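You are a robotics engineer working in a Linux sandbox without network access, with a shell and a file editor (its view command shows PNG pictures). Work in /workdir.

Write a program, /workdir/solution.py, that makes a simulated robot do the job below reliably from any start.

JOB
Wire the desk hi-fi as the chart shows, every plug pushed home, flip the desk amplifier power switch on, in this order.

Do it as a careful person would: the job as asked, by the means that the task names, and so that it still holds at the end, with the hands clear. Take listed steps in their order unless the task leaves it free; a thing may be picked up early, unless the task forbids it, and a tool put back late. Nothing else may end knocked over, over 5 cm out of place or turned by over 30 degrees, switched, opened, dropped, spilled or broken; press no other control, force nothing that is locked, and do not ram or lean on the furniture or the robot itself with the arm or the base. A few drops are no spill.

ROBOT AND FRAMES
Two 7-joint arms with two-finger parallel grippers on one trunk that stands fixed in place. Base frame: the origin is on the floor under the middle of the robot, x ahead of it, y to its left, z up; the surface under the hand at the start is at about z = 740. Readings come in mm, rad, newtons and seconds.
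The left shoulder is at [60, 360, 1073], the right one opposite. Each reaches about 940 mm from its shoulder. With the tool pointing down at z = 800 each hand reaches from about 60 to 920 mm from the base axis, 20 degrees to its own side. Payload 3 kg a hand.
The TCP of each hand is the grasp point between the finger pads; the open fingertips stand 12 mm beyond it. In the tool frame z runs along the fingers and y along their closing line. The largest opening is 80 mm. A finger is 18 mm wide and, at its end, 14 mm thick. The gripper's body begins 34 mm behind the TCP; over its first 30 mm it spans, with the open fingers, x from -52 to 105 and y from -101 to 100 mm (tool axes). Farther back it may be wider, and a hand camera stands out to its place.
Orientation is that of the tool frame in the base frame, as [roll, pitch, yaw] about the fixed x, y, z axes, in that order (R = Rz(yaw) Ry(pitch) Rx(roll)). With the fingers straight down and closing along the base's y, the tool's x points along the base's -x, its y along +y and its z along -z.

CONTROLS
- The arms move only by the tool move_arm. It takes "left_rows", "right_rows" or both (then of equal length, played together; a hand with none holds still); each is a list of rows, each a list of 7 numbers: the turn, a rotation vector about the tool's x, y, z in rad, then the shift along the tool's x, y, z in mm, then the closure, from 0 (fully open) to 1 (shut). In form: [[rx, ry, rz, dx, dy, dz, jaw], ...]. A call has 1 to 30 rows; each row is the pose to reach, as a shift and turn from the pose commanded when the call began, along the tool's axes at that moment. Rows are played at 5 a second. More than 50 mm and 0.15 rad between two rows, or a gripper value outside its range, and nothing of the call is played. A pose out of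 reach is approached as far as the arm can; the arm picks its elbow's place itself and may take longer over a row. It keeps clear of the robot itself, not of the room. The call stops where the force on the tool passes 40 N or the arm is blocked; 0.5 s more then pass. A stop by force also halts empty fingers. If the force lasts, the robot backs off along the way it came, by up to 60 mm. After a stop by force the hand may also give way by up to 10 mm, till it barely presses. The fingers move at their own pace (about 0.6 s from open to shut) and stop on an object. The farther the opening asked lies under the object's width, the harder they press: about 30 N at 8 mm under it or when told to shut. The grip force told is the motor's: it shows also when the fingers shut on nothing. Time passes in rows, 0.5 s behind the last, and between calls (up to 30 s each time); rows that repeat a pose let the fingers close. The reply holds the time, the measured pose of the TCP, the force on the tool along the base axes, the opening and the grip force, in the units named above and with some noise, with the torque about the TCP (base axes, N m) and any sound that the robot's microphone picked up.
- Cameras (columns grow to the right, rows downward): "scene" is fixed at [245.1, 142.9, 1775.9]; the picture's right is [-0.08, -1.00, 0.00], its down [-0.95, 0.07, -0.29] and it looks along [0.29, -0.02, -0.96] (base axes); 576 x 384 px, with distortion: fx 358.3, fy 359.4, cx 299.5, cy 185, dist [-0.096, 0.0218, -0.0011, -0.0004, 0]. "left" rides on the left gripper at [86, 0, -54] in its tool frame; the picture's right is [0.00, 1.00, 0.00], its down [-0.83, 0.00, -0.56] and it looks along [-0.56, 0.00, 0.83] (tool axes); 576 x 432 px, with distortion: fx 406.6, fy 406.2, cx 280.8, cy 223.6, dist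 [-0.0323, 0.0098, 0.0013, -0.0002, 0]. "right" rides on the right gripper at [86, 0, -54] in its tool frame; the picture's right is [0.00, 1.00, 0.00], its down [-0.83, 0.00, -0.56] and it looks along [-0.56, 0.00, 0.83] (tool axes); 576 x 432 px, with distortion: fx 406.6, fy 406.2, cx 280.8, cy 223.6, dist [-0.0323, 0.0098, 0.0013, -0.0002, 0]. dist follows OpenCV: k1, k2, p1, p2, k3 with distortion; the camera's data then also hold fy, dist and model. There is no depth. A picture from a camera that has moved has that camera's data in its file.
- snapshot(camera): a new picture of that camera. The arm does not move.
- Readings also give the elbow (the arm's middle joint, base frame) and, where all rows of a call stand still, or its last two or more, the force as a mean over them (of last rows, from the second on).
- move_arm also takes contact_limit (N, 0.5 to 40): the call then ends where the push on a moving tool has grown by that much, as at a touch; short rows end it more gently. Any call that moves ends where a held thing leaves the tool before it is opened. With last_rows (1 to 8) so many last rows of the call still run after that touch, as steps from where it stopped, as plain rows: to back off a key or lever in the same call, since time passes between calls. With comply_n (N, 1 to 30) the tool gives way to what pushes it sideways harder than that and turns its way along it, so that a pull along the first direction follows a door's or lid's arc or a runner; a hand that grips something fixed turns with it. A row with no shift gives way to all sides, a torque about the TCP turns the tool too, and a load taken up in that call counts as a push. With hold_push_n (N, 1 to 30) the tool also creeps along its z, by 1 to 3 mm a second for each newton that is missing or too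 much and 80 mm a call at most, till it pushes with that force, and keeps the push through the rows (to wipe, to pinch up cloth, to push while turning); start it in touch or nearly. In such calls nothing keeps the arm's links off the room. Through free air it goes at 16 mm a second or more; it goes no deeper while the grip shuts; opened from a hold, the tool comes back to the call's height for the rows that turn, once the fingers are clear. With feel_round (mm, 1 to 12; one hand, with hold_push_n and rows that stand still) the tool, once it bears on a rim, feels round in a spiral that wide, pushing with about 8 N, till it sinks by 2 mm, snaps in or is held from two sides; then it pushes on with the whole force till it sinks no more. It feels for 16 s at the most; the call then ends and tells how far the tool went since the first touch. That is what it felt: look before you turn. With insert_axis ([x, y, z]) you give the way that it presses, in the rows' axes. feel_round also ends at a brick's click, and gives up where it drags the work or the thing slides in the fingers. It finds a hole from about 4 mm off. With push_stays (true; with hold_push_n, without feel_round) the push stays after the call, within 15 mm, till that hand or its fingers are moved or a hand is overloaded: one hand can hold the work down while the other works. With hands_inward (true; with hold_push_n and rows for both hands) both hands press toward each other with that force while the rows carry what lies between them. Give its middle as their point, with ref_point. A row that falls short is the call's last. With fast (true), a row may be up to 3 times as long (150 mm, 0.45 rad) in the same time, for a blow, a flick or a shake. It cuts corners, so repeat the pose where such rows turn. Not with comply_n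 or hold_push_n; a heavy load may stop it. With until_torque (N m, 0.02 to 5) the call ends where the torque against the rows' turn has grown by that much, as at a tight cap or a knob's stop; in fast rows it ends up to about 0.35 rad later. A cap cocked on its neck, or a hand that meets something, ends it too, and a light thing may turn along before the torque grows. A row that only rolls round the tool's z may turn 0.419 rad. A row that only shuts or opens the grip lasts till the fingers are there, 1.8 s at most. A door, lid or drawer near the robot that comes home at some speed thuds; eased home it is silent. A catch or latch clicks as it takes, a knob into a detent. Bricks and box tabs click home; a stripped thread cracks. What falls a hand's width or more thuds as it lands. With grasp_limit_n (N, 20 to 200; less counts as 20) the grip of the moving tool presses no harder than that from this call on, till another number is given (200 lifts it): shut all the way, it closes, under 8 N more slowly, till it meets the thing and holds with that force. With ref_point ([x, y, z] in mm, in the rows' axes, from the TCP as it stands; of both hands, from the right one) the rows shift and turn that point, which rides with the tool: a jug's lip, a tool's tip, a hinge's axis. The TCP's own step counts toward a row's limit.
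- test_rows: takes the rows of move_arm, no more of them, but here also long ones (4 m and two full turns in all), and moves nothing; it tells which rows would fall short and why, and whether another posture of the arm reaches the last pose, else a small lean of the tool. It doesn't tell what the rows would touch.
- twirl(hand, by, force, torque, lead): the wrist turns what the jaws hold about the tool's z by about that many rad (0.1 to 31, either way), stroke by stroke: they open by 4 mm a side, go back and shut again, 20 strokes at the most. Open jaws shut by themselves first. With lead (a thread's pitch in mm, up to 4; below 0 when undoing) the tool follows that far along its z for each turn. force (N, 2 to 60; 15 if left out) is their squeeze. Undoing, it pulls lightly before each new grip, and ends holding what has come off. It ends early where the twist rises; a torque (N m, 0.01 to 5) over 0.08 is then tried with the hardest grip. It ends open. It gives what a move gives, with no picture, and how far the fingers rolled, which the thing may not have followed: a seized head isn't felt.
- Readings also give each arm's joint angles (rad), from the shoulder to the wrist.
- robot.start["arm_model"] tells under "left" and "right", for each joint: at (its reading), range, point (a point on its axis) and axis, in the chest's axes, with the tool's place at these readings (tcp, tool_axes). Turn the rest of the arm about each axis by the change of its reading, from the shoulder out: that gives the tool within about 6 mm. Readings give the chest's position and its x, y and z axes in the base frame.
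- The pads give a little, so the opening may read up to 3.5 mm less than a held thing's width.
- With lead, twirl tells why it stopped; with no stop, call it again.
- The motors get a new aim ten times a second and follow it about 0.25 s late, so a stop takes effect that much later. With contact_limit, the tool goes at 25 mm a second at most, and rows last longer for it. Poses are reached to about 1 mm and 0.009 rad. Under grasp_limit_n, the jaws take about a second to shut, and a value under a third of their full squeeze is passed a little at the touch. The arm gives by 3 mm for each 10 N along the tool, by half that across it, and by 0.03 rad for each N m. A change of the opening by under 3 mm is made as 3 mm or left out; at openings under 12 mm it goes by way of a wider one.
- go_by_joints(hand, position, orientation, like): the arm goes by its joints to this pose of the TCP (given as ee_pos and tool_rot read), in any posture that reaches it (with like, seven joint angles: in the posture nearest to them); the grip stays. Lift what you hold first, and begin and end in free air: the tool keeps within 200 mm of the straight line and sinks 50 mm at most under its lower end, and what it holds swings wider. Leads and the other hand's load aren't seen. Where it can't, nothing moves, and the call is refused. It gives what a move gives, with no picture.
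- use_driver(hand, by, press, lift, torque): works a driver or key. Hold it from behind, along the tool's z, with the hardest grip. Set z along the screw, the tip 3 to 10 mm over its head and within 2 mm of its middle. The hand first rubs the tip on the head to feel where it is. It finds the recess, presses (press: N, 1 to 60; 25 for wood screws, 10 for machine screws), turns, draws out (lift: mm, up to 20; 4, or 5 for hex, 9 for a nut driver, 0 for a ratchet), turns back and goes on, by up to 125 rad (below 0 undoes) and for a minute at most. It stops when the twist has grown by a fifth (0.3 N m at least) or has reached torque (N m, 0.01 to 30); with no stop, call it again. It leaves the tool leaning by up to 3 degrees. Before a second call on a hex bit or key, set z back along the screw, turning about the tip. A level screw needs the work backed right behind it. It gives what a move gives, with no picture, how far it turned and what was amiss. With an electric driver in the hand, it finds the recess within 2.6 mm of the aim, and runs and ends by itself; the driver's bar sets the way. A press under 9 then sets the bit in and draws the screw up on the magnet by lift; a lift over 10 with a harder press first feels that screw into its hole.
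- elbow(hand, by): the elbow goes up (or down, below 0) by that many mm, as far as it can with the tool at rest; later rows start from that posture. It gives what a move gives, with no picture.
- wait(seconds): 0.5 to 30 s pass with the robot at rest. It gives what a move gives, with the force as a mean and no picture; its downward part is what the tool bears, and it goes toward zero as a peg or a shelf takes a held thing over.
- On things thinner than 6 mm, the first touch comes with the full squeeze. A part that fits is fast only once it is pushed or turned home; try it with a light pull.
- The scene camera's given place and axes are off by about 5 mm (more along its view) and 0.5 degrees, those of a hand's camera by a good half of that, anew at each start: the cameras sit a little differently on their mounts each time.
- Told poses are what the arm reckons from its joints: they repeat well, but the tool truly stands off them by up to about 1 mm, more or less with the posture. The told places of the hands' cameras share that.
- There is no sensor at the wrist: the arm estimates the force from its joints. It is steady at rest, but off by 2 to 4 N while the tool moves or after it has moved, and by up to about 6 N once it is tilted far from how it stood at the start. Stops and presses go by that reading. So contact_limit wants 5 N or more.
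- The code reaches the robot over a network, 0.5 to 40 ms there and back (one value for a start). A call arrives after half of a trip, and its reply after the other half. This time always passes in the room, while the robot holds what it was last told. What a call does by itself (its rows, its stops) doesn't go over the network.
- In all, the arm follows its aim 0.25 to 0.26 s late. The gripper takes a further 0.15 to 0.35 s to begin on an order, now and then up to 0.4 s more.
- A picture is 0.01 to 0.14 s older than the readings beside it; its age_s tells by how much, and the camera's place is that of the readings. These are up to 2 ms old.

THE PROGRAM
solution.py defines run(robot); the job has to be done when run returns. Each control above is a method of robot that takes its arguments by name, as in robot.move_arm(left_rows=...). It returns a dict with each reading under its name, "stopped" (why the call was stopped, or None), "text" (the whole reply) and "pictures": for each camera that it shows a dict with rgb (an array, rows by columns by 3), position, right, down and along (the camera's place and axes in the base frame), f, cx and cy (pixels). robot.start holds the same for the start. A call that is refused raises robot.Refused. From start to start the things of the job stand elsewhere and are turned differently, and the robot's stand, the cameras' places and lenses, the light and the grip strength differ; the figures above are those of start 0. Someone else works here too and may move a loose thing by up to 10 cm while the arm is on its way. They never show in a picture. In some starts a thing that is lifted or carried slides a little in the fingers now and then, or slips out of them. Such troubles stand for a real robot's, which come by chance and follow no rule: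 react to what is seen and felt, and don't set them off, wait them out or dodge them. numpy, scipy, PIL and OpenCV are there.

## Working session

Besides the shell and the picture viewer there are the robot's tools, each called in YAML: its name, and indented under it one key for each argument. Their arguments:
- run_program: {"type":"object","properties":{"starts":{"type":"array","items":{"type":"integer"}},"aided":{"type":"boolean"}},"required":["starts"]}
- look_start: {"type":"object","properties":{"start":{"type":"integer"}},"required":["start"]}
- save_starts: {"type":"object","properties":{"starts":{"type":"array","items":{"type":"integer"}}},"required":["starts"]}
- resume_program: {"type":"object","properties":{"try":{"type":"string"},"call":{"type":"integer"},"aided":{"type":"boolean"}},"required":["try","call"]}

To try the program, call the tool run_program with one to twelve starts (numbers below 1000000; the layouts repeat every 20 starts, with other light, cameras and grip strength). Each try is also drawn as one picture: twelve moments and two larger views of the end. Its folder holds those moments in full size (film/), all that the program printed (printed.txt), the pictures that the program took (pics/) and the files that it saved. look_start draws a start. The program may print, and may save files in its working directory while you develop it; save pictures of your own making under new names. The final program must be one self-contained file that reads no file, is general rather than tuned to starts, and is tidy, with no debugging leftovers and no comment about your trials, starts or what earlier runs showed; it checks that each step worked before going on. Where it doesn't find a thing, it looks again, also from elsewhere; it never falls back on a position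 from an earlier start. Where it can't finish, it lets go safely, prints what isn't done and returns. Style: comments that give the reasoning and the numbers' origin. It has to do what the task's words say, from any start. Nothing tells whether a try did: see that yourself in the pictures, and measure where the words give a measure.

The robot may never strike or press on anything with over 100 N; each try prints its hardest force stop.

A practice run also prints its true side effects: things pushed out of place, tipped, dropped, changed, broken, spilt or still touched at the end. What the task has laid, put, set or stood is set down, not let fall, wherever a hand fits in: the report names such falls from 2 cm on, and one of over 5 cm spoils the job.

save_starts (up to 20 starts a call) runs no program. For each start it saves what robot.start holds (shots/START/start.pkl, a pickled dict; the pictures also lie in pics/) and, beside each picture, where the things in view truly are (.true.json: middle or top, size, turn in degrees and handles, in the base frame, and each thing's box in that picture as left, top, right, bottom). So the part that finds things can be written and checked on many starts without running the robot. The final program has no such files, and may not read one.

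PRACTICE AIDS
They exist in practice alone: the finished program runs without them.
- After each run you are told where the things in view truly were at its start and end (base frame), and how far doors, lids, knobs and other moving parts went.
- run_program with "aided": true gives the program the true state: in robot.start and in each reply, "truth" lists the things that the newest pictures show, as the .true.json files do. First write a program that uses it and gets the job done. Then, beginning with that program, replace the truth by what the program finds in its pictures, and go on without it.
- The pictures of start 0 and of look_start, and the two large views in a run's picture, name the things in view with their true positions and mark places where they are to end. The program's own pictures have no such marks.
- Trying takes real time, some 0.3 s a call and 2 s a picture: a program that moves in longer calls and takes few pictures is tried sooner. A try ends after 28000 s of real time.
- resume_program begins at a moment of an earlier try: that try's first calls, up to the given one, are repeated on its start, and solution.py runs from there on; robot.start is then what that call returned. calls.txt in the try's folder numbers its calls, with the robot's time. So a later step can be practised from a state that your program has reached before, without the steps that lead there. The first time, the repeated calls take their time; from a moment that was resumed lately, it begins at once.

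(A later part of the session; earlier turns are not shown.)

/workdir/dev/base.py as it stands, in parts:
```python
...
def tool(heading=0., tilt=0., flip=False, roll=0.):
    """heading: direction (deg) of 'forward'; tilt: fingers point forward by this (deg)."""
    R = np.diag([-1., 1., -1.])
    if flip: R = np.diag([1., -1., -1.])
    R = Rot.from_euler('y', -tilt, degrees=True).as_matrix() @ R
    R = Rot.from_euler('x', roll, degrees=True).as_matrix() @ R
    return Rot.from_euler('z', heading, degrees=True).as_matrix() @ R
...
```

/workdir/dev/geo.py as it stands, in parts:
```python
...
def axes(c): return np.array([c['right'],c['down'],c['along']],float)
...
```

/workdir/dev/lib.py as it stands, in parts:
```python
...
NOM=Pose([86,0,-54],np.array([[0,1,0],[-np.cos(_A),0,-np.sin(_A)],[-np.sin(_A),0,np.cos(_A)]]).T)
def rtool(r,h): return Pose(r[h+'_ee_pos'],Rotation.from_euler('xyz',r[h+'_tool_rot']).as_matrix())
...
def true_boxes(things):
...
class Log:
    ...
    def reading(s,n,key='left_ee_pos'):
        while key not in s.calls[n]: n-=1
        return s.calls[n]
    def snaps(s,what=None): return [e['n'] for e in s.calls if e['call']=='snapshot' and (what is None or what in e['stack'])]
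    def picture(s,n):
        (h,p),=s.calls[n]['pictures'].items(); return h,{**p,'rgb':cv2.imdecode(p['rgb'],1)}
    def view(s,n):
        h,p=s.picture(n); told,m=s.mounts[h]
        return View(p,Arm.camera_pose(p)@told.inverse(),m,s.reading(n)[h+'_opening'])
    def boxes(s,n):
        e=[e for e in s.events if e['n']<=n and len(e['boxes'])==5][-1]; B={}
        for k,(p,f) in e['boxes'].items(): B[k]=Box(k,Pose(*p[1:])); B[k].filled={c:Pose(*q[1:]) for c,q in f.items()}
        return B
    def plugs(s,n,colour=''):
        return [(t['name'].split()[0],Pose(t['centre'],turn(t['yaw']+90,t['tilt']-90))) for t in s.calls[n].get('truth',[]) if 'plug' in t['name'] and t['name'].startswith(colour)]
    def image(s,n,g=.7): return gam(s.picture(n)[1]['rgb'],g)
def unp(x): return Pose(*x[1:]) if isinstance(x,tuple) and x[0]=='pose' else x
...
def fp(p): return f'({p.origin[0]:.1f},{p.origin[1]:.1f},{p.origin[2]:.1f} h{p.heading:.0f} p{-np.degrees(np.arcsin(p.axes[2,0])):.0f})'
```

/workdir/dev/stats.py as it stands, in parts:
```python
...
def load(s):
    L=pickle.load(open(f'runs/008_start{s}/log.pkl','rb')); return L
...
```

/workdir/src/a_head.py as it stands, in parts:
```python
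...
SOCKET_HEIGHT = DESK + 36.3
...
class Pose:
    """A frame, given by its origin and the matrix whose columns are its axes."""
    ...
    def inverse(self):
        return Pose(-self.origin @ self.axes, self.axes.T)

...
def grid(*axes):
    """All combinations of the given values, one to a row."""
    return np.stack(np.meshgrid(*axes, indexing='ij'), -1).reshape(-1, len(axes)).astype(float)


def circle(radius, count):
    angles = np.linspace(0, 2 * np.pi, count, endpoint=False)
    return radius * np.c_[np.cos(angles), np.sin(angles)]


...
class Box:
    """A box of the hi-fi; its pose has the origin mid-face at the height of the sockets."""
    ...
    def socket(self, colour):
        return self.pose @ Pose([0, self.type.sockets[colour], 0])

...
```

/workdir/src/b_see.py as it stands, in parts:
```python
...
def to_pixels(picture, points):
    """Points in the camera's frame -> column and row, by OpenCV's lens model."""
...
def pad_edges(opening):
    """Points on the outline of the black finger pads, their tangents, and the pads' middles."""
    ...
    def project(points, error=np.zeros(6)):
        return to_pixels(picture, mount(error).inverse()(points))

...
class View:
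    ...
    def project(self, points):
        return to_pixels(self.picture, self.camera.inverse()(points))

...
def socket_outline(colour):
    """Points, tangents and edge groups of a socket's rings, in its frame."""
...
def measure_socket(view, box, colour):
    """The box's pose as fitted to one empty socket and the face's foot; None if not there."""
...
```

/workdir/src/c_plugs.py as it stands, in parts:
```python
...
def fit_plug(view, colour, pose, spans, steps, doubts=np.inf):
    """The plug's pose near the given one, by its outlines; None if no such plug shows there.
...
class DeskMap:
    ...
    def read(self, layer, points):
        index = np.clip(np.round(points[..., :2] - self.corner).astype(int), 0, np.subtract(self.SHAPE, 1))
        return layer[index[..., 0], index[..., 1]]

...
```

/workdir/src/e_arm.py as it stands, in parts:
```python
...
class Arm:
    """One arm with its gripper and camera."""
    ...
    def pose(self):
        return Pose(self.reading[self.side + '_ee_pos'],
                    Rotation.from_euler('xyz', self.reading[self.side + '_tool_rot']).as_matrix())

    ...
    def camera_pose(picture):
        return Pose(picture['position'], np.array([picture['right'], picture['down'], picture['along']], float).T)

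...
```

View /workdir/start0/pics/000_scene.png

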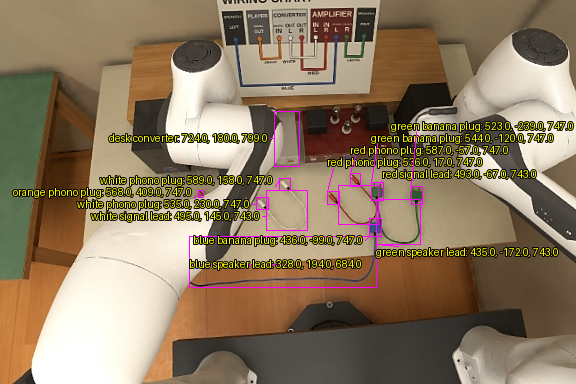

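```bash
cd /workdir && sed -i "s/turn(t\['yaw'\]+90,t\['tilt'\]-90)/turn(t['yaw']+90,90-t['tilt'])/" dev/lib.py && cat dev/cal.py dev/ba.py dev/mont.py | head -130; cat > /tmp/a.py <<'E'
exec(open('/workdir/dev/lib.py').read())
L=Log('009_start4')
print(L.snaps('calibrate'))
print(L.calls[L.snaps('calibrate')[0]]['truth'][:3])
ims=[]
for run in ('009_start4','009_start10'):
  L=Log(run)
  for n in L.snaps('calibrate'):
    h,p=L.picture(n); told,m=L.mounts[h]
    print(run,h,(m.origin-told.origin).round(2),np.degrees(Rotation.from_matrix(m.axes@told.axes.T).as_rotvec()).round(3),told.origin.round(2), L.reading(n)[h+'_opening'])
    v=L.view(n); im=L.image(n,.5); k=4
    P,_,_=pad_edges(L.reading(n)[h+'_opening']); q=v.project(v.tool(P))
    im=cv2.resize(im,None,fx=k,fy=k,interpolation=cv2.INTER_CUBIC)
    for a in q: cv2.circle(im,tuple(((a+.5)*k-.5).round().astype(int).tolist()),2,(0,255,255),-1)
    for s in (q[:30],q[30:]):
        c=((s.min(0)+s.max(0))/2*k).astype(int); ims.append(cv2.getRectSubPix(im,(380,380),tuple(map(float,c))))
from PIL import Image
Image.fromarray(np.vstack([np.hstack(ims[:4]),np.hstack(ims[4:8])])).save('/workdir/view/a.png')
E
python3 /tmp/a.py
```

```text
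import sys; sys.path.insert(0,'/workdir/dev')
from geo import *; from base import *
from scipy.optimize import least_squares
from scipy.ndimage import map_coordinates
A=np.arcsin(.5627)
CAM_P=np.array([86.,0,-54]); CAM_R=np.array([[0,1,0],[-np.cos(A),0,-np.sin(A)],[-np.sin(A),0,np.cos(A)]])
def pj(c,Q):
    x,y=Q[...,0]/Q[...,2],Q[...,1]/Q[...,2]; k1,k2,p1,p2,k3=c['dist']; r2=x*x+y*y; g=1+r2*(k1+r2*(k2+r2*k3))
    return np.stack([c['f']*(x*g+2*p1*x*y+p2*(r2+2*x*x))+c['cx'], c['fy']*(y*g+p1*(r2+2*y*y)+2*p2*x*y)+c['cy']],-1)
def mount(v): return CAM_P+v[:3], CAM_R@Rot.from_rotvec(v[3:]).as_matrix().T
def pt(c,v,P):
    p,R=mount(v); return pj(c,(P-p)@R.T)
G0=np.array([8.2,10.5, 9.5,9.5, 8.7,8.7, 12.2,-8.75, 0.0])
def model(w,g):
    segs=[((g[0],1.5,g[1]),(g[0],8,g[1])),((8.75,g[2],8.5),(8.75,g[3],-4.5)),((7,g[4],-5.7),(-6,g[5],-5.7)),((-8.75,7,-5.7),(-8.75,1.5,-5.7)),
          ((g[7],g[8],-4.5),(g[7],g[8],0.)),((g[7],g[8],5.5),(g[7],g[8],9)),((-5.5,g[8],g[6]),(-3,g[8],g[6]))]
    P=[];T=[];C=[];I=[]
    for sg in(-1,1):
        for i,(a,b) in enumerate(segs):
            a=np.array(a,float);b=np.array(b,float)
            for t in np.linspace(0,1,8 if i<4 else 3):
                P.append(((a+(b-a)*t)+[0,w/2,0])*[1,sg,1]);T.append((b-a)*[1,sg,1]/np.linalg.norm(b-a));C.append([0,sg*(w/2+4),3]);I.append(i)
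    return np.array(P),np.array(T),np.array(C),np.array(I)
def normals(c,v,P,T,C):
    u=pt(c,v,P); t=pt(c,v,P+T*.1)-u; n=np.c_[t[:,1],-t[:,0]]; n/=np.linalg.norm(n,axis=1)[:,None]
    n*=np.sign(((u-pt(c,v,C))*n).sum(1))[:,None]
    return u,n
def samp(g,uv): return map_coordinates(g,[uv[...,1],uv[...,0]],order=1,cval=np.nan)
def edges(g,u,n,k):
    s=np.arange(-k,k+.01,.1)
    q=u[:,None]+s[None,:,None]*n[:,None]
    d=samp(g,q+n[:,None]*1.)-samp(g,q-n[:,None]*1.); d=np.nan_to_num(d,nan=-1)
    j=d.argmax(1); m=d.max(1); w=np.clip(d-.6*m[:,None],0,None)*(np.abs(s[None]-s[j][:,None])<2.5)
    off=(w*s).sum(1)/(w.sum(1)+1e-9)
    return u+off[:,None]*n,(m>6)&(j>0)&(j<len(s)-1)&(u[:,1]<427)
def gray(c): return cv2.GaussianBlur(c['rgb'].astype(np.float32).mean(2),(0,0),.8)
def coarse(c,w,g):
    P,T,C,I=model(w,g); im=np.log(gray(c)+10); _,n=normals(c,np.zeros(6),P,T,C)
    r=np.arange(-10,10.1,.5); D=np.stack(np.meshgrid(np.arange(-12,12.1,1.),r,r),-1).reshape(-1,3)
    D=D[:,:1]*CAM_R[2]+D[:,1:2]*CAM_R[0]+D[:,2:]*CAM_R[1]
    u=pj(c,(P[None]-CAM_P-D[:,None])@CAM_R.T)
    sc=np.nan_to_num(np.clip(samp(im,u+2*n)-samp(im,u-2*n),-.5,.5)).mean(1)
    return np.r_[D[sc.argmax()],0,0,0],sc.max()
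SIG=np.array([3,3,3,.005,.005,.005])
if __name__=='__main__':
    cams={}
    for s in (0,15,13):
        L=pickle.load(open(f'runs/005_start{s}/log.pkl','rb'))
        for t,h,r in L:
            if t[0]=='o': cams.setdefault((s,h),[]).append((r['pictures'][h],r[h+'_opening']))
    keys=list(cams); V=np.array([coarse(*cams[k][0],G0)[0] for k in keys]); g=G0.copy()
    for it,kk in enumerate((5,3,2,2)):
        obs=[]
        for i,k in enumerate(keys):
            for c,w in cams[k]:
                P,T,C,I=model(w,g); u,n=normals(c,V[i],P,T,C); e,ok=edges(gray(c),u,n,kk)
                if w<60: ok&=I<4
                obs.append((i,c,w,e,n,ok,I))
        def res(x,parts=False):
            g=x[:9];V=x[9:].reshape(-1,6)
            o=[(((pt(c,V[i],model(w,g)[0])-e)*n).sum(1))[ok]/.3 for i,c,w,e,n,ok,I in obs]
            if parts: return o
            return np.concatenate(o+[(V/SIG).ravel(),(g-G0)/1.5])
        r=least_squares(res,np.r_[g,V.ravel()],loss='soft_l1',x_scale=np.r_[np.ones(9),np.tile(SIG,len(V))],max_nfev=12); g=r.x[:9];V=r.x[9:].reshape(-1,6)
    print('g',g.round(2))
    for k,v in zip(keys,V): print(k,v[:3].round(2),np.degrees(v[3:]).round(2))
    o=res(r.x,True); I=np.concatenate([x[6][x[5]] for x in obs]); W=np.concatenate([np.full(x[5].sum(),round(x[2])) for x in obs]); o=np.concatenate(o)*.3
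    for i in range(7): print(i,[(w,round(float(np.median(o[(I==i)&(W==w)])),2),round(float(np.std(o[(I==i)&(W==w)])),2)) for w in (80,50,20) if ((I==i)&(W==w)).any()])
    pickle.dump((g,dict(zip(keys,V))),open('dev/cal.pkl','wb'))
import sys; sys.path.insert(0,'/workdir/dev')
from cal import *
g,V=pickle.load(open('dev/cal.pkl','rb'))
def fixed(c,h,st,v):
    c0=st['pictures'][h]; p0=np.array(st[h+'_ee_pos']); R0=Rrpy(st[h+'_tool_rot'])
    Mp=R0.T@(c0['position']-p0); MR=axes(c0)@R0
    R=axes(c).T@MR; p=c['position']-R@Mp
    mp,mR=mount(v); ax=mR@R.T
    return {**c,'position':p+R@mp,'right':ax[0],'down':ax[1],'along':ax[2]}
SOCK={'desk amplifier':[(105,'p'),(63,'p'),(-5,'b'),(-80,'b')],'desk converter':[(45,'p'),(0,'p'),(-42,'p')],'desk disc player':[(-30,'p')],'left desk speaker':[(0,'b')],'right desk speaker':[(0,'b')]}
def centre(c,P,e,kind):
    res=.2; im=ortho(c,P,e,[0,0,1],(-32,32),(-22,22),res).astype(np.float32); im=cv2.GaussianBlur(im,(0,0),2)
    gx=cv2.Sobel(im,cv2.CV_32F,1,0); gy=cv2.Sobel(im,cv2.CV_32F,0,1)
    a=np.linspace(0,2*np.pi,48,endpoint=False); cs=[(0,2.25),(0,5),(0,8.5)] if kind=='p' else [(-9.5,6.5),(9.5,6.5)]
    def sc(d):
        t=0
        for o,r in cs:
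            u=(32+d[0]+o+r*np.cos(a))/res; v=(22+d[1]+r*np.sin(a))/res
            q=np.stack([map_coordinates(gx[...,k],[v,u],order=1)*np.cos(a)+map_coordinates(gy[...,k],[v,u],order=1)*np.sin(a) for k in range(3)],1)
            t+=np.linalg.norm(q.mean(0))
        return t
    best=max(((x,y) for x in np.arange(-6,6.1,1) for y in np.arange(-5,5.1,1)),key=sc)
    from scipy.optimize import minimize
    d=minimize(lambda d:-sc(d),best,method='Nelder-Mead',options=dict(xatol=.01,fatol=1,initial_simplex=np.array(best)+[[0,0],[.4,0],[0,.4]])).x
    return P+d[0]*e+[0,0,d[1]]
if __name__=='__main__':
  out=[]
  for s in (0,15,13):
    L=pickle.load(open(f'runs/005_start{s}/log.pkl','rb')); st=pickle.load(open(f'shots/{s}/start.pkl','rb'))
    T={x['name']:x for t,h,r in L for x in r['truth']}
    for t,h,r in L:
        if t not in('face','near','side'): continue
        c=fixed(r['pictures'][h],h,st,V[s,h]); line=[]
        for n,ss in SOCK.items():
            if n not in T: continue
            f=dvec(T[n]['yaw']+90); e=dvec(T[n]['yaw']+180); O=np.array(T[n]['centre'])-75*f; O[2]=777
            for o,k in ss:
                P=O+o*e; u=proj(c,P)[0]
                if not(60<u[0]<516 and 30<u[1]<310) or (P-c['position'])@c['along']<50: continue
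                Q=centre(c,P,e,k); line.append(f"{n[-9:]}{o}: {(Q-O)@e:.1f} {Q[2]:.1f}"); out.append((s,h,t,n,o,proj(c,Q)[0],r['pictures'][h],P))
        print(s,h,t,' | '.join(line))
  for o in out: o[6].pop('rgb',None)
  pickle.dump(out,open('dev/obs.pkl','wb'))
import sys, numpy as np
from PIL import Image, ImageDraw
def mont(files, cols, out, scale=1.0, labels=None):
    ims=[Image.open(f).convert('RGB') if isinstance(f,str) else Image.fromarray(f) for f in files]
    ims=[i.resize((int(i.width*scale),int(i.height*scale)),Image.LANCZOS) for i in ims]
    w=max(i.width for i in ims);h=max(i.height for i in ims)
    rows=(len(ims)+cols-1)//cols
    M=Image.new('RGB',(w*cols,h*rows))
    for k,i in enumerate(ims):
        M.paste(i,((k%cols)*w,(k//cols)*h))
        d=ImageDraw.Draw(M); d.text(((k%cols)*w+3,(k//cols)*h+3),str(labels[k] if labels else k),fill=(255,255,0))
    M.save(out)
if __name__=='__main__':
    mont(sys.argv[4:],int(sys.argv[2]),sys.argv[1],float(sys.argv[3]),[f.split('/')[-1] for f in sys.argv[4:]])
[6, 8]
[{'name': 'orange digital lead', 'centre': [409.0, 218.0, 743.0], 'corners': [[376.0, 249.0, 742.0], [394.0, 174.0, 742.0], [477.0, 180.0, 747.0], [458.0, 278.0, 747.0]], 'top_z': 747.0}, {'name': 'orange phono plug', 'centre': [480.0, 282.0, 747.0], 'size': [14.0, 14.0, 49.0], 'yaw': -79.0, 'tilt': 90, 'foot_top_z': [740.0, 754.0]}, {'name': 'orange phono plug', 'centre': [499.0, 184.0, 747.0], 'size': [14.0, 14.0, 49.0], 'yaw': -79.0, 'tilt': 90, 'foot_top_z': [740.0, 754.0]}]
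009_start4 left [ 3.97 -2.68 -6.07] [-0.004 -0.254 -0.077] [ 85.5    0.49 -53.5 ] 80.1
009_start4 right [ 4.27 -2.6   0.39] [-0.111 -0.134  0.143] [ 87.11  -0.42 -54.23] 80.1
009_start10 left [-7.56  0.27  2.44] [-0.252 -0.07   0.052] [ 87.3    0.58 -53.4 ] 80.0
009_start10 right [-2.76 -1.1  -0.26] [-0.053 -0.092 -0.197] [ 85.8   -0.76 -54.2 ] 80.0
```

View /workdir/view/a.png

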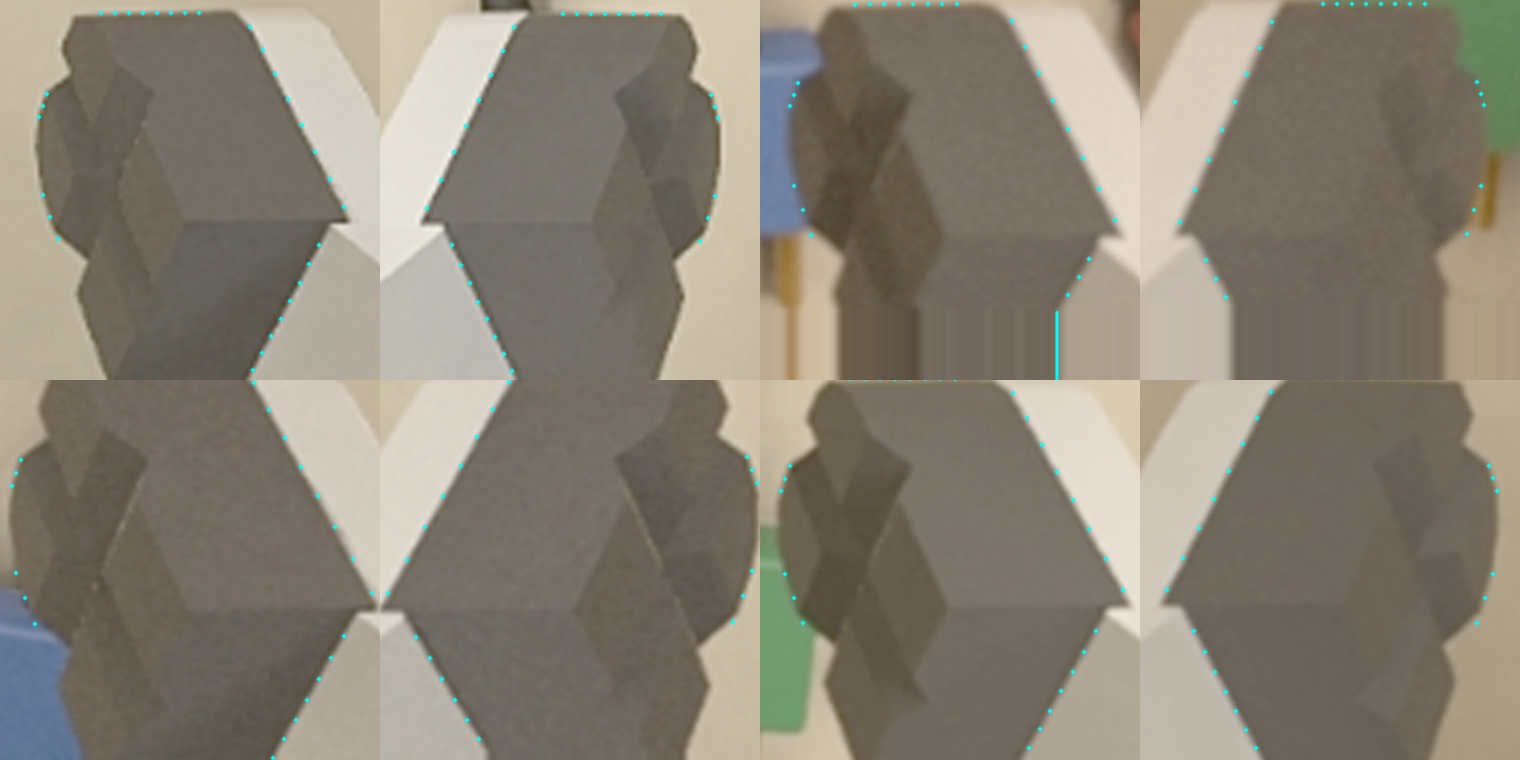

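```bash
cd /workdir && cat > /tmp/b.py <<'E'
exec(open('/workdir/dev/lib.py').read())
out={}
for run in ('009_start4','009_start10'):
  L=Log(run)
  things={}
  for c in L.calls:
    for t in c.get('truth',[]): 
        if 'plug' not in t['name']: things[t['name']]=t
  TB=true_boxes(things.values())
  print(run,{k:fp(v) for k,v in TB.items()})
  obs={'left':[],'right':[]}
  for n in L.snaps('look_down'):
    h,p=L.picture(n); v=L.view(n)
    for col,P in L.plugs(n):
        if abs(P.origin[2]-747)>.5: continue
        u=v.project(P.origin)
        if not(50<u[0]<526 and 40<u[1]<330): continue
        q=fit_plug(v,col,P,(5,4,0,4,0),(.7,.7,1,2,1))
        if q: obs[h].append(('plug',n,v.project(q.origin),P.origin,v.tool,p,q.origin-P.origin))
  for n in L.snaps('locate_socket'):
    h,p=L.picture(n); v=L.view(n); B=L.boxes(n)
    for name,b in B.items():
      for col in b.type.sockets:
        if col in b.filled: continue
        tb=Box(name,TB[name]); S=tb.socket(col).origin; u=v.project(S)
        if not(50<u[0]<526 and 40<u[1]<330): continue
        q=measure_socket(v,tb,col)
        if q: 
            o=Box(name,q).socket(col).origin; obs[h].append(('sock',n,v.project(o),S,v.tool,p,o-S))
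  for h,O in obs.items():
    told,m=L.mounts[h]
    for kind in('plug','sock'):
        d=np.array([o[6] for o in O if o[0]==kind]); print(h,kind,len(d),np.median(d,0).round(2),d.std(0).round(2))
    def M(e): return Pose(told.origin+e[:3],Rotation.from_rotvec(np.radians(e[3:])).as_matrix()@told.axes)
    def res(e): return np.concatenate([(to_pixels(o[5],(o[4]@M(e)).inverse()(o[3]))-o[2]) for o in O])
    e0=np.r_[m.origin-told.origin,np.degrees(Rotation.from_matrix(m.axes@told.axes.T).as_rotvec())]
    r=least_squares(res,e0,loss='soft_l1'); print('  pads',e0.round(2),'\n  true',r.x.round(2),'+-',np.sqrt(np.diag(np.linalg.pinv(r.jac.T@r.jac))).round(2),'rms',np.median(abs(r.fun)).round(2))
    P,_,_=pad_edges(80); pp=O[0][5]
    print('  pad px diff',(to_pixels(pp,M(r.x).inverse()(P))-to_pixels(pp,m.inverse()(P)))[[3,33]].round(1).tolist())
E
python3 /tmp/b.py
```

```text
009_start4 {'amplifier': '(599.0,-140.0,776.3 h-0 p-0)', 'converter': '(600.0,80.0,776.3 h-0 p-0)', 'player': '(600.0,245.0,776.3 h-0 p-0)', 'left speaker': '(591.0,399.0,776.3 h-0 p-0)', 'right speaker': '(577.0,-348.0,776.3 h-0 p-0)'}
left plug 71 [-1.81  0.27  0.  ] [0.78 0.65 0.03]
left sock 50 [-6.95 -0.23  0.  ] [0.95 1.35 0.  ]
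  pads [ 3.97 -2.68 -6.07 -0.   -0.25 -0.08] 
  true [ 0.25 -0.84 -8.53  0.43  0.26 -0.13] +- [0.29 0.26 0.21 0.05 0.06 0.06] rms 0.64
  pad px diff [[-4.2, -12.0], [-5.2, -14.2]]
right plug 11 [-1.44  0.17  0.  ] [0.38 0.51 0.  ]
right sock 5 [-1.81 -0.5   0.  ] [0.37 0.28 0.  ]
  pads [ 4.27 -2.6   0.39 -0.11 -0.13  0.14] 
  true [ 4.36 -1.59  0.62  0.06 -0.44  0.24] +- [0.77 0.56 0.56 0.12 0.15 0.16] rms 0.29
  pad px diff [[-2.4, -1.1], [-2.4, -1.6]]
009_start10 {'amplifier': '(638.2,-144.8,776.3 h-4 p0)', 'converter': '(650.0,83.0,776.3 h-0 p-0)', 'player': '(649.0,245.0,776.3 h-0 p-0)', 'left speaker': '(646.1,392.1,776.3 h3 p-0)', 'right speaker': '(649.0,-357.7,776.3 h-1 p0)'}
left plug 75 [-0.36 -0.52  0.  ] [0.31 0.58 0.  ]
left sock 61 [-2.47 -0.59  0.  ] [3.28 3.2  0.  ]
  pads [-7.56  0.27  2.44 -0.25 -0.07  0.05] 
  true [-8.11 -0.7   0.68 -0.48  0.12 -0.14] +- [0.32 0.43 0.2  0.07 0.06 0.07] rms 0.64
  pad px diff [[-0.6, -6.3], [3.7, -6.0]]
right plug 8 [0.07 0.92 0.  ] [0.32 0.43 0.  ]
right sock 5 [-0.22  0.34  0.  ] [0.67 0.28 0.  ]
  pads [-2.76 -1.1  -0.26 -0.05 -0.09 -0.2 ] 
  true [-3.51 -0.81 -0.05  0.25  0.02 -0.25] +- [0.64 0.55 0.49 0.12 0.14 0.15] rms 0.19
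  pad px diff [[1.5, 0.3], [-0.9, -1.4]]
```

```bash
cd /workdir && cat > /tmp/b.py <<'E'
exec(open('/workdir/dev/lib.py').read())
for run in ('009_start4','009_start10'):
  L=Log(run)
  things={}
  for c in L.calls:
    for t in c.get('truth',[]): 
        if 'plug' not in t['name']: things[t['name']]=t
  TB=true_boxes(things.values())
  print(run,[(k,t.get('size'),t.get('centre')) for k,t in things.items() if 'size' in t])
  R={}
  for n in L.snaps('locate_socket')+L.snaps('survey'):
    h,p=L.picture(n); v=L.view(n); B=L.boxes(max(n,20))
    for name,b in B.items():
      for col in b.type.sockets:
        if col in b.filled or name not in TB: continue
        tb=Box(name,TB[name]); S=tb.socket(col).origin; u=v.project(S)
        if not(30<u[0]<546 and 20<u[1]<330): continue
        q=measure_socket(v,tb,col)
        if q: 
            o=Box(name,q).socket(col).origin; R.setdefault((h,name,col,n>8),[]).append(np.r_[(o-S)[:2],u])
  for k,d in sorted(R.items()): print(k,len(d),np.median(d,0).round(1),np.std(d,0)[:2].round(1))
  # heights of held plugs vs tool
  for e in L.events:
    if e['event']=='measure_hold':
        n=e['n']; h=e['side']; T=rtool(L.reading(n),h); col=e['args'][0]; held=unp(e['args'][2])
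        P=[q for c,q in L.plugs(n,col) if q.origin[2]>780]
        if P: print(n,h,col,'true-prior',(P[0].origin-(T@held).origin).round(1),end=' | ')
  print()
E
python3 /tmp/b.py
```

```text
009_start4 [('right desk speaker', [110.0, 150.0, 190.0], [652.0, -348.0, 835.0]), ('left desk speaker', [110.0, 150.0, 190.0], [666.0, 399.0, 835.0]), ('desk disc player', [150.0, 150.0, 69.0], [675.0, 245.0, 774.0]), ('desk converter', [140.0, 150.0, 118.0], [675.0, 80.0, 799.0]), ('desk amplifier', [260.0, 150.0, 140.0], [674.0, -140.0, 810.0])]
('left', 'amplifier', 'white', True) 1 [ -7.1   1.8  40.1 294.2] [0. 0.]
('left', 'converter', 'orange', False) 1 [ -3.9   0.6 126.8 219.8] [0. 0.]
('left', 'converter', 'orange', True) 7 [ -6.2  -1.  285.5 293.8] [0.5 0.4]
('left', 'converter', 'red', False) 1 [ -4.7   1.6  49.6 219.8] [0. 0.]
('left', 'converter', 'red', True) 22 [ -7.7   0.5 193.4 295.1] [0.5 0.8]
('left', 'converter', 'white', False) 1 [ -4.3   0.8  86.6 219.8] [0. 0.]
('left', 'converter', 'white', True) 13 [ -6.6  -0.6 184.4 294.3] [0.4 0.7]
('left', 'left speaker', 'blue', False) 1 [ -0.6   0.6 374.  213.8] [0. 0.]
('left', 'player', 'orange', False) 1 [ -3.    0.7 204.2 219.8] [0. 0.]
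('left', 'player', 'orange', True) 8 [ -5.5  -2.7 482.3 293.4] [0.6 0.6]
('right', 'amplifier', 'blue', False) 1 [-3.300e+00 -3.000e-01  3.345e+02  2.223e+02] [0. 0.]
('right', 'amplifier', 'blue', True) 1 [-1.600e+00  2.000e-01  1.282e+02  3.003e+02] [0. 0.]
('right', 'amplifier', 'green', False) 1 [ -3.3   0.  266.8 222.4] [0. 0.]
('right', 'amplifier', 'red', False) 1 [ -3.5  -0.5 395.6 222.3] [0. 0.]
('right', 'amplifier', 'red', True) 2 [-1.500e+00 -3.000e-01  2.362e+02  3.014e+02] [0.3 0.2]
('right', 'amplifier', 'white', False) 1 [ -3.3  -0.7 433.2 222.3] [0. 0.]
('right', 'amplifier', 'white', True) 1 [ -1.8  -0.5 283.6 303. ] [0. 0.]
('right', 'converter', 'red', False) 1 [ -4.5  -1.  494.2 223. ] [0. 0.]
('right', 'converter', 'red', True) 2 [ -2.1  -1.1 494.9 301.4] [0.2 0.5]
('right', 'converter', 'white', False) 1 [ -4.5  -1.4 531.6 223. ] [0. 0.]
('right', 'converter', 'white', True) 1 [ -2.   -1.2 542.9 303.2] [0. 0.]
('right', 'right speaker', 'green', False) 1 [ -3.2   0.7 147.6 206.8] [0. 0.]
66 left orange true-prior [ 2.7  0.7 -1.5] | 136 left orange true-prior [ 3.   0.6 -1.7] | 161 left orange true-prior [ 2.9  0.4 -2.6] | 185 left orange true-prior [ 2.1  0.4 -1.1] | 209 left white true-prior [ 2.1 -0.  -0.7] | 238 right white true-prior [ 1.9  0.3 -1.2] | 261 left white true-prior [ 3.1 -0.1 -1.7] | 286 left white true-prior [ 2.2 -0.4 -1.6] | 311 left white true-prior [ 2.1  0.1 -1.7] | 336 left white true-prior [ 4.  -0.3 -1.9] | 361 left white true-prior [ 2.3 -0.2 -1.3] | 387 right red true-prior [ 0.9  0.9 -0.4] | 
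009_start10 [('right desk speaker', [110.0, 150.0, 190.0], [724.0, -359.0, 835.0]), ('left desk speaker', [110.0, 150.0, 190.0], [721.0, 396.0, 835.0]), ('desk converter', [140.0, 150.0, 118.0], [725.0, 83.0, 799.0]), ('desk disc player', [150.0, 150.0, 69.0], [724.0, 245.0, 774.0]), ('desk amplifier', [260.0, 150.0, 140.0], [713.0, -150.0, 810.0])]
('left', 'converter', 'orange', False) 1 [ -1.2  -3.8 130.  250.1] [0. 0.]
('left', 'converter', 'orange', True) 21 [ -5.1  -2.5 490.4 288.3] [4.4 3.4]
('left', 'converter', 'red', False) 1 [ -1.2  -3.3  55.2 250.1] [0. 0.]
('left', 'converter', 'red', True) 21 [ -2.5  -0.4 273.6 289.7] [1.1 1.9]
('left', 'converter', 'white', False) 1 [ -1.2  -3.8  91.  250.1] [0. 0.]
('left', 'converter', 'white', True) 10 [ -2.8   2.  179.3 296.5] [0.6 2.3]
('left', 'left speaker', 'blue', False) 1 [-1.000e-01  0.000e+00  3.585e+02  2.474e+02] [0. 0.]
('left', 'player', 'orange', False) 1 [ -0.5  -0.4 202.  249.4] [0. 0.]
('left', 'player', 'orange', True) 9 [ -0.9  -0.7 468.8 305.7] [4.1 3.8]
('right', 'amplifier', 'blue', False) 1 [3.000e-01 3.000e-01 3.264e+02 2.422e+02] [0. 0.]
('right', 'amplifier', 'blue', True) 1 [ -0.9   0.6 120.1 283.1] [0. 0.]
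('right', 'amplifier', 'green', False) 1 [5.000e-01 1.000e-01 2.617e+02 2.387e+02] [0. 0.]
('right', 'amplifier', 'red', False) 1 [1.000e-01 5.000e-01 3.841e+02 2.453e+02] [0. 0.]
('right', 'amplifier', 'red', True) 2 [-5.000e-01  2.000e-01  2.349e+02  2.870e+02] [0.3 0.1]
('right', 'amplifier', 'white', False) 1 [-1.000e-01  6.000e-01  4.193e+02  2.472e+02] [0. 0.]
('right', 'amplifier', 'white', True) 1 [-1.000e-01  2.000e-01  2.853e+02  2.906e+02] [0. 0.]
('right', 'converter', 'red', False) 1 [ 4.000e-01 -1.800e+00  4.829e+02  2.501e+02] [0. 0.]
('right', 'converter', 'red', True) 1 [  0.9   0.8 469.2 290.3] [0. 0.]
('right', 'converter', 'white', False) 1 [ 5.000e-01 -2.300e+00  5.182e+02  2.502e+02] [0. 0.]
('right', 'right speaker', 'green', False) 1 [-1.000e-01  1.100e+00  1.495e+02  2.489e+02] [0. 0.]
45 left orange true-prior [-0.7  0.6  1.8] | 186 left orange true-prior [1.7 0.4 0.4] | 219 left white true-prior [ 1.1  0.3 -0.4] | 244 right white true-prior [ 0.5 -0.7 -1.1] | 274 right red true-prior [ 0.8 -0.7 -0.5] | 
```

```bash
cd /workdir && cat > /tmp/b.py <<'E'
exec(open('/workdir/dev/lib.py').read())
np.set_printoptions(suppress=True,linewidth=200)
for run in ('009_start4','009_start10'):
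  L=Log(run)
  print(L.calls[0]['chest position'],L.calls[100].get('chest position'),L.calls[100].get('chest axes'))
  for n in (L.snaps('locate_socket')[:5]+L.snaps('sticks_out')[:4]+L.snaps('look_down')[:2]):
    h,p=L.picture(n); v=L.view(n); T=rtool(L.reading(n),h); T2=rtool(L.reading(n+1),h)
    print(n,h,L.calls[n]['stack'][-2:],fp(v.tool),(v.tool.origin-T.origin).round(2),np.degrees(Rotation.from_matrix(T.axes.T@v.tool.axes).as_rotvec()).round(2),p.get('age_s'),np.round(L.reading(n)[h+'_joint angles'],2), [round(p[k],1) for k in ('f','fy','cx','cy')])
E
python3 /tmp/b.py
```

```text
[-0.0, -0.1, 1072.8] [-0.0, -0.1, 1072.8] [[1.0, 0.0, 0.0], [0.0, 1.0, 0.0], [0.0, 0.0, 1.0]]
15 left ['locate_socket', 'look_at_socket'] (539.0,130.9,828.1 h0 p22) [-0.56  0.1  -0.49] [-0.1   0.07 -0.03] 0.122 [ 0.92  0.41 -0.5   2.46 -0.44 -0.04  0.93] [406.6, 406.2, 280.8, 223.6]
36 left ['locate_socket', 'look_at_socket'] (538.2,122.1,827.9 h-0 p22) [-0.47  0.1  -0.44] [-0.05  0.04 -0.02] 0.116 [ 0.97  0.42 -0.5   2.46 -0.3  -0.02  0.83] [406.6, 406.2, 280.8, 223.6]
57 left ['locate_socket', 'look_at_socket'] (537.9,121.6,827.9 h0 p22) [-0.57  0.2  -0.46] [-0.11 -0.01 -0.04] 0.116 [ 1.02  0.43 -0.52  2.47 -0.13 -0.03  0.7 ] [406.6, 406.2, 280.8, 223.6]
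85 left ['locate_socket', 'look_at_socket'] (537.8,122.5,828.2 h-0 p22) [-0.56  0.35 -0.11] [-0.03  0.02 -0.01] 0.125 [ 1.02  0.43 -0.54  2.47 -0.18 -0.03  0.74] [406.6, 406.2, 280.8, 223.6]
106 left ['locate_socket', 'look_at_socket'] (539.4,124.3,828.1 h-1 p22) [-0.43  0.56 -0.29] [-0.1   0.01 -0.02] 0.128 [ 1.07  0.44 -0.52  2.47  0.22 -0.03  0.4 ] [406.6, 406.2, 280.8, 223.6]
77 left ['sticks_out', 'look_at_socket'] (537.8,121.9,828.2 h-0 p22) [-0.58  0.25 -0.43] [-0.1  -0.02 -0.07] 0.11 [ 1.03  0.43 -0.52  2.47 -0.02 -0.04  0.61] [406.6, 406.2, 280.8, 223.6]
79 left ['sticks_out', 'look_at_socket'] (537.2,146.1,827.2 h-0 p22) [-0.58 -0.14 -0.52] [-0.06  0.09 -0.03] 0.099 [ 0.97  0.41 -0.5   2.51 -0.04 -0.07  0.57] [406.6, 406.2, 280.8, 223.6]
144 left ['sticks_out', 'look_at_socket'] (538.2,122.7,828.8 h-0 p22) [-0.34  0.27 -0.08] [-0.08  0.01 -0.06] 0.115 [ 1.21  0.49 -0.57  2.41  0.78  0.01 -0.04] [406.6, 406.2, 280.8, 223.6]
146 left ['sticks_out', 'look_at_socket'] (538.7,147.0,827.9 h-0 p22) [-0.28  0.07 -0.38] [-0.02  0.06 -0.01] 0.127 [ 1.12  0.46 -0.51  2.45  0.78 -0.03 -0.1 ] [406.6, 406.2, 280.8, 223.6]
12 left ['find_plug', 'look_down'] (504.0,169.9,971.0 h-0 p-28) [ 0.35 -0.14  0.44] [-0.11  0.03  0.04] 0.116 [ 0.39  0.2  -0.05  2.04  0.17  1.37  0.27] [406.6, 406.2, 280.8, 223.6]
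33 left ['find_plug', 'look_down'] (504.0,161.5,970.5 h0 p-28) [-0.03  0.05  0.23] [-0.16 -0.01  0.09] 0.109 [ 0.55  0.21 -0.2   2.03  0.21  1.37  0.25] [406.6, 406.2, 280.8, 223.6]
[-0.0, 0.1, 1073.1] [-0.0, 0.1, 1073.1] [[1.0, 0.0, 0.0], [0.0, 1.0, 0.0], [0.0, 0.0, 1.0]]
15 left ['locate_socket', 'look_at_socket'] (589.2,117.5,829.1 h-0 p22) [-0.09 -0.06  0.16] [0.01 0.02 0.05] 0.083 [ 0.7   0.47 -0.3   2.3  -0.44  0.05  0.88] [406.6, 406.2, 280.8, 223.6]
36 left ['locate_socket', 'look_at_socket'] (593.2,122.1,828.9 h-0 p22) [-0.38  0.02  0.25] [ 0.05 -0.04 -0.  ] 0.074 [ 0.79  0.48 -0.37  2.3  -0.24  0.05  0.72] [406.6, 406.2, 280.8, 223.6]
61 left ['locate_socket', 'look_at_socket'] (593.2,120.7,828.7 h0 p22) [0.1  0.03 0.16] [0.04 0.02 0.02] 0.093 [ 0.72  0.48 -0.32  2.29 -0.36  0.05  0.82] [406.6, 406.2, 280.8, 223.6]
72 left ['locate_socket', 'look_at_socket'] (581.9,116.4,828.8 h7 p22) [ 0.4  -0.01  0.17] [0.   0.01 0.06] 0.101 [ 0.68  0.45 -0.29  2.28 -0.65  0.12  1.2 ] [406.6, 406.2, 280.8, 223.6]
93 left ['locate_socket', 'look_at_socket'] (573.4,109.0,828.1 h11 p22) [-0.07 -0.04  0.13] [-0.02  0.09  0.06] 0.088 [ 1.11  0.53 -0.59  2.32  0.05  0.11  0.77] [406.6, 406.2, 280.8, 223.6]
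53 left ['sticks_out', 'look_at_socket'] (593.1,120.8,829.4 h0 p22) [-0.03 -0.28  0.22] [0.06 0.04 0.07] 0.078 [ 0.79  0.48 -0.37  2.3  -0.27  0.05  0.76] [406.6, 406.2, 280.8, 223.6]
55 left ['sticks_out', 'look_at_socket'] (593.0,146.2,827.9 h0 p22) [-0.25 -0.29  0.09] [-0.06  0.06  0.02] 0.095 [ 0.73  0.47 -0.36  2.34 -0.28  0.    0.72] [406.6, 406.2, 280.8, 223.6]
194 left ['sticks_out', 'look_at_socket'] (576.3,107.9,828.7 h10 p23) [-0.1   0.18  0.34] [ 0.05  0.04 -0.01] 0.087 [ 1.44  0.71 -0.82  2.24  0.93  0.22  0.09] [406.6, 406.2, 280.8, 223.6]
196 left ['sticks_out', 'look_at_socket'] (571.3,132.8,828.3 h10 p22) [-0.01  0.15  0.21] [0.05 0.05 0.06] 0.084 [ 1.38  0.66 -0.79  2.29  0.95  0.18  0.02] [406.6, 406.2, 280.8, 223.6]
12 left ['find_plug', 'look_down'] (553.8,157.8,970.3 h-0 p-28) [ 0.73 -0.1  -0.64] [ 0.01  0.   -0.02] 0.089 [0.26 0.34 0.08 1.84 0.13 1.43 0.29] [406.6, 406.2, 280.8, 223.6]
33 left ['find_plug', 'look_down'] (559.2,162.3,969.4 h-0 p-28) [ 0.38  0.03 -0.66] [-0.06  0.07  0.  ] 0.089 [ 0.4   0.35 -0.09  1.82  0.18  1.44  0.24] [406.6, 406.2, 280.8, 223.6]
```

```bash
cd /workdir && cat > /tmp/b.py <<'E'
exec(open('/workdir/dev/lib.py').read())
np.set_printoptions(suppress=True,linewidth=200)
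for s in range(0,20,2):
    st=pickle.load(open(f'shots/{s}/start.pkl','rb'))
    for h in ('left','right'):
        p=st['pictures'][h]; t=rtool(st,h).inverse()@Arm.camera_pose(p)
        print(s,h,[round(p[k],1) for k in ('f','fy','cx','cy')],np.round(p['dist'],4),t.origin.round(2),np.degrees(Rotation.from_matrix(t.axes@NOM.axes.T).as_rotvec()).round(2))
L=Log('009_start4')
im=[]
for n in (15,36):
    v=L.view(n); I=L.image(n); 
    S=Box('converter',Pose([600,80,SOCKET_HEIGHT]))
    k=2;I=cv2.resize(I,None,fx=k,fy=k,interpolation=cv2.INTER_CUBIC)
    pts=[S.socket(c)(socket_outline(c)[0]) for c in ('orange','white','red')]+[S.pose(grid([0],np.arange(-70,71,4),np.array([740,748,806])-SOCKET_HEIGHT))]
    for q in v.project(np.vstack(pts)): cv2.circle(I,tuple(((q+.5)*k-.5).round().astype(int).tolist()),1,(0,255,255),-1)
    im.append(I)
from PIL import Image
Image.fromarray(im[1]).save('view/a.png')
E
python3 /tmp/b.py
```

```text
0 left [406.6, 406.2, 280.8, 223.6] [-0.0323  0.0098  0.0013 -0.0002  0.    ] [ 85.5    0.27 -53.4 ] [ 0.11  0.   -0.04]
0 right [406.6, 406.2, 280.8, 223.6] [-0.0323  0.0098  0.0013 -0.0002  0.    ] [ 86.8    0.07 -54.4 ] [ 0.12  0.01 -0.09]
2 left [406.6, 406.2, 280.8, 223.6] [-0.0323  0.0098  0.0013 -0.0002  0.    ] [ 85.4    0.22 -53.5 ] [ 0.01  0.02 -0.1 ]
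2 right [406.6, 406.2, 280.8, 223.6] [-0.0323  0.0098  0.0013 -0.0002  0.    ] [ 86.8   -0.28 -54.5 ] [-0.04  0.   -0.11]
4 left [406.6, 406.2, 280.8, 223.6] [-0.0323  0.0098  0.0013 -0.0002  0.    ] [ 85.5    0.49 -53.5 ] [0.11 0.07 0.03]
4 right [406.6, 406.2, 280.8, 223.6] [-0.0323  0.0098  0.0013 -0.0002  0.    ] [ 87.11  -0.42 -54.23] [ 0.02  0.03 -0.01]
6 left [406.6, 406.2, 280.8, 223.6] [-0.0323  0.0098  0.0013 -0.0002  0.    ] [ 85.31   0.38 -53.33] [-0.05 -0.01  0.02]
6 right [406.6, 406.2, 280.8, 223.6] [-0.0323  0.0098  0.0013 -0.0002  0.    ] [ 87.4    0.13 -54.3 ] [-0.07  0.03 -0.04]
8 left [406.6, 406.2, 280.8, 223.6] [-0.0323  0.0098  0.0013 -0.0002  0.    ] [ 86.8   -0.43 -53.7 ] [ 0.01 -0.04 -0.11]
8 right [406.6, 406.2, 280.8, 223.6] [-0.0323  0.0098  0.0013 -0.0002  0.    ] [ 85.7    0.17 -54.  ] [ 0.03 -0.1  -0.04]
10 left [406.6, 406.2, 280.8, 223.6] [-0.0323  0.0098  0.0013 -0.0002  0.    ] [ 87.3    0.58 -53.4 ] [0.02 0.08 0.01]
10 right [406.6, 406.2, 280.8, 223.6] [-0.0323  0.0098  0.0013 -0.0002  0.    ] [ 85.8   -0.76 -54.2 ] [0.02 0.05 0.03]
12 left [406.6, 406.2, 280.8, 223.6] [-0.0323  0.0098  0.0013 -0.0002  0.    ] [ 86.3   -0.62 -53.6 ] [0.1  0.05 0.04]
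12 right [406.6, 406.2, 280.8, 223.6] [-0.0323  0.0098  0.0013 -0.0002  0.    ] [ 86.4    0.72 -54.1 ] [0.05 0.06 0.02]
14 left [406.6, 406.2, 280.8, 223.6] [-0.0323  0.0098  0.0013 -0.0002  0.    ] [ 85.1   0.2 -53.5] [ 0.13  0.03 -0.08]
14 right [406.6, 406.2, 280.8, 223.6] [-0.0323  0.0098  0.0013 -0.0002  0.    ] [ 86.79   0.2  -54.37] [ 0.09  0.05 -0.06]
16 left [406.6, 406.2, 280.8, 223.6] [-0.0323  0.0098  0.0013 -0.0002  0.    ] [ 85.5    0.86 -53.3 ] [ 0.    0.01 -0.03]
16 right [406.6, 406.2, 280.8, 223.6] [-0.0323  0.0098  0.0013 -0.0002  0.    ] [ 86.7   -0.18 -54.2 ] [-0.06  0.01 -0.03]
18 left [406.6, 406.2, 280.8, 223.6] [-0.0323  0.0098  0.0013 -0.0002  0.    ] [ 86.7    0.32 -53.8 ] [-0.08  0.01  0.07]
18 right [406.6, 406.2, 280.8, 223.6] [-0.0323  0.0098  0.0013 -0.0002  0.    ] [ 85.6  -0.7 -54.1] [-0.01 -0.02 -0.03]
```

View /workdir/view/a.png

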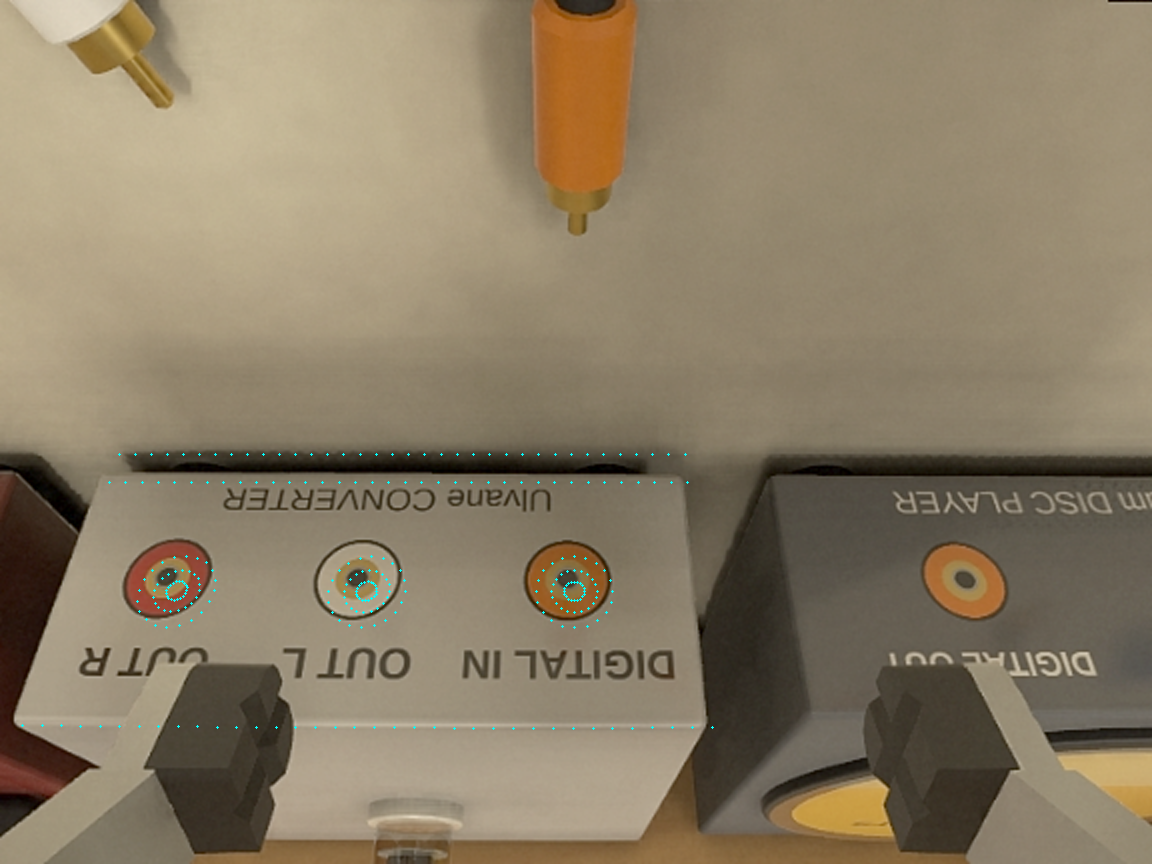

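```bash
cd /workdir && cat /tmp/c.py | head -60; python3 - <<'E'
import pickle
L=pickle.load(open('/workdir/runs/008_start102/log.pkl','rb'))
print(type(L),len(L))
for e in L[:30]: print(e[0],e[1],list(e[2].keys())[:0] if isinstance(e[2],dict) else type(e[2]))
E
```

```text
exec(open('/workdir/dev/lib.py').read())
import time
E=[];out=[];miss=0;fp=0
for s in range(102,111):
    L=pickle.load(open(f'runs/008_start{s}/log.pkl','rb')); TH=[x for t,h,r in L for x in r['truth']]; TB=true_boxes(TH)
    M={h:calibrate_mount(r['pictures'][h],NOM,r[h+'_opening']) for t,h,r in L if t=='cal'}
    B=find_boxes([View(r['pictures'][h],rtool(r,h),NOM,80) for t,h,r in L if t=='survey'])
    TP={(x['name'].split()[0],*x['centre'],x['yaw']+90) for x in TH if 'plug' in x['name']}
    o=[]
    for t,h,r in L:
        v=View(r['pictures'][h],rtool(r,h),M[h],80)
        if t=='face':
          for n,b in B.items():
            for c in b.type.sockets:
                if abs(b.socket(c).origin[1]-v.tool.origin[1])<60 and n in TB:
                    p=measure_socket(v,b,c)
                    if p is None: o.append(f'{n[:3]}{c[0]} None'); continue
                    k=Pose([0,b.type.sockets[c],0]); d=(TB[n]@k).inverse()((p@k).origin); e=p.heading-TB[n].heading
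                    if abs(d[0])>3 or abs(d[1])>1.3 or abs(e)>1.3: o.append(f'{n[:3]}{c[0]} {d[0]:.1f},{d[1]:.1f},{e:.1f}')
        if t!='top': continue
        t0=time.time(); D=DeskMap(v,B)
        for c in KINDS:
            F=D.plugs(c); used=set()
            for k in TP:
                if k[0]!=c: continue
                P=Pose(k[1:4],turn(k[4])); ds=[np.linalg.norm(f.origin-P.origin) for f in F]
                if ds and min(ds)<8: i=int(np.argmin(ds)); used.add(i); E.append([*P.inverse()(F[i].origin)[:2],wrap(F[i].heading-k[4]),KINDS[c] is PHONO])
                elif not np.isnan(v.tone_at(P(grid((-27,27),(-16,16),[0])))).any(): o.append(f'miss {k}')
            o+= [f'false {c} {f.origin.round()}' for i,f in enumerate(F) if i not in used and min(np.linalg.norm(f.origin-k[1:4]) for k in TP)>8]
        if s in(102,104,106,108) and h=='right':
            im=np.full((*D.SHAPE,3),128,np.uint8); im[D.unseen]=60
            for c,q in zip(KINDS,[(255,160,0),(255,255,255),(255,0,0),(0,200,0),(0,0,255)]): im[D.leads[c]]=q
            out.append(im)
    print(s,round(time.time()-t0,1),o)
E=np.array(E)
for k in(0,1): e=E[E[:,3]==k,:3]; print(len(e),e.mean(0).round(2),e.std(0).round(2),abs(e).max(0).round(1))
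mont(out,3,'view/a.png',1)
<class 'list'> 14
survey left []
survey right []
cal left []
cal right []
top left []
top right []
top left []
top right []
face left []
face right []
face left []
face right []
face left []
face right []
```

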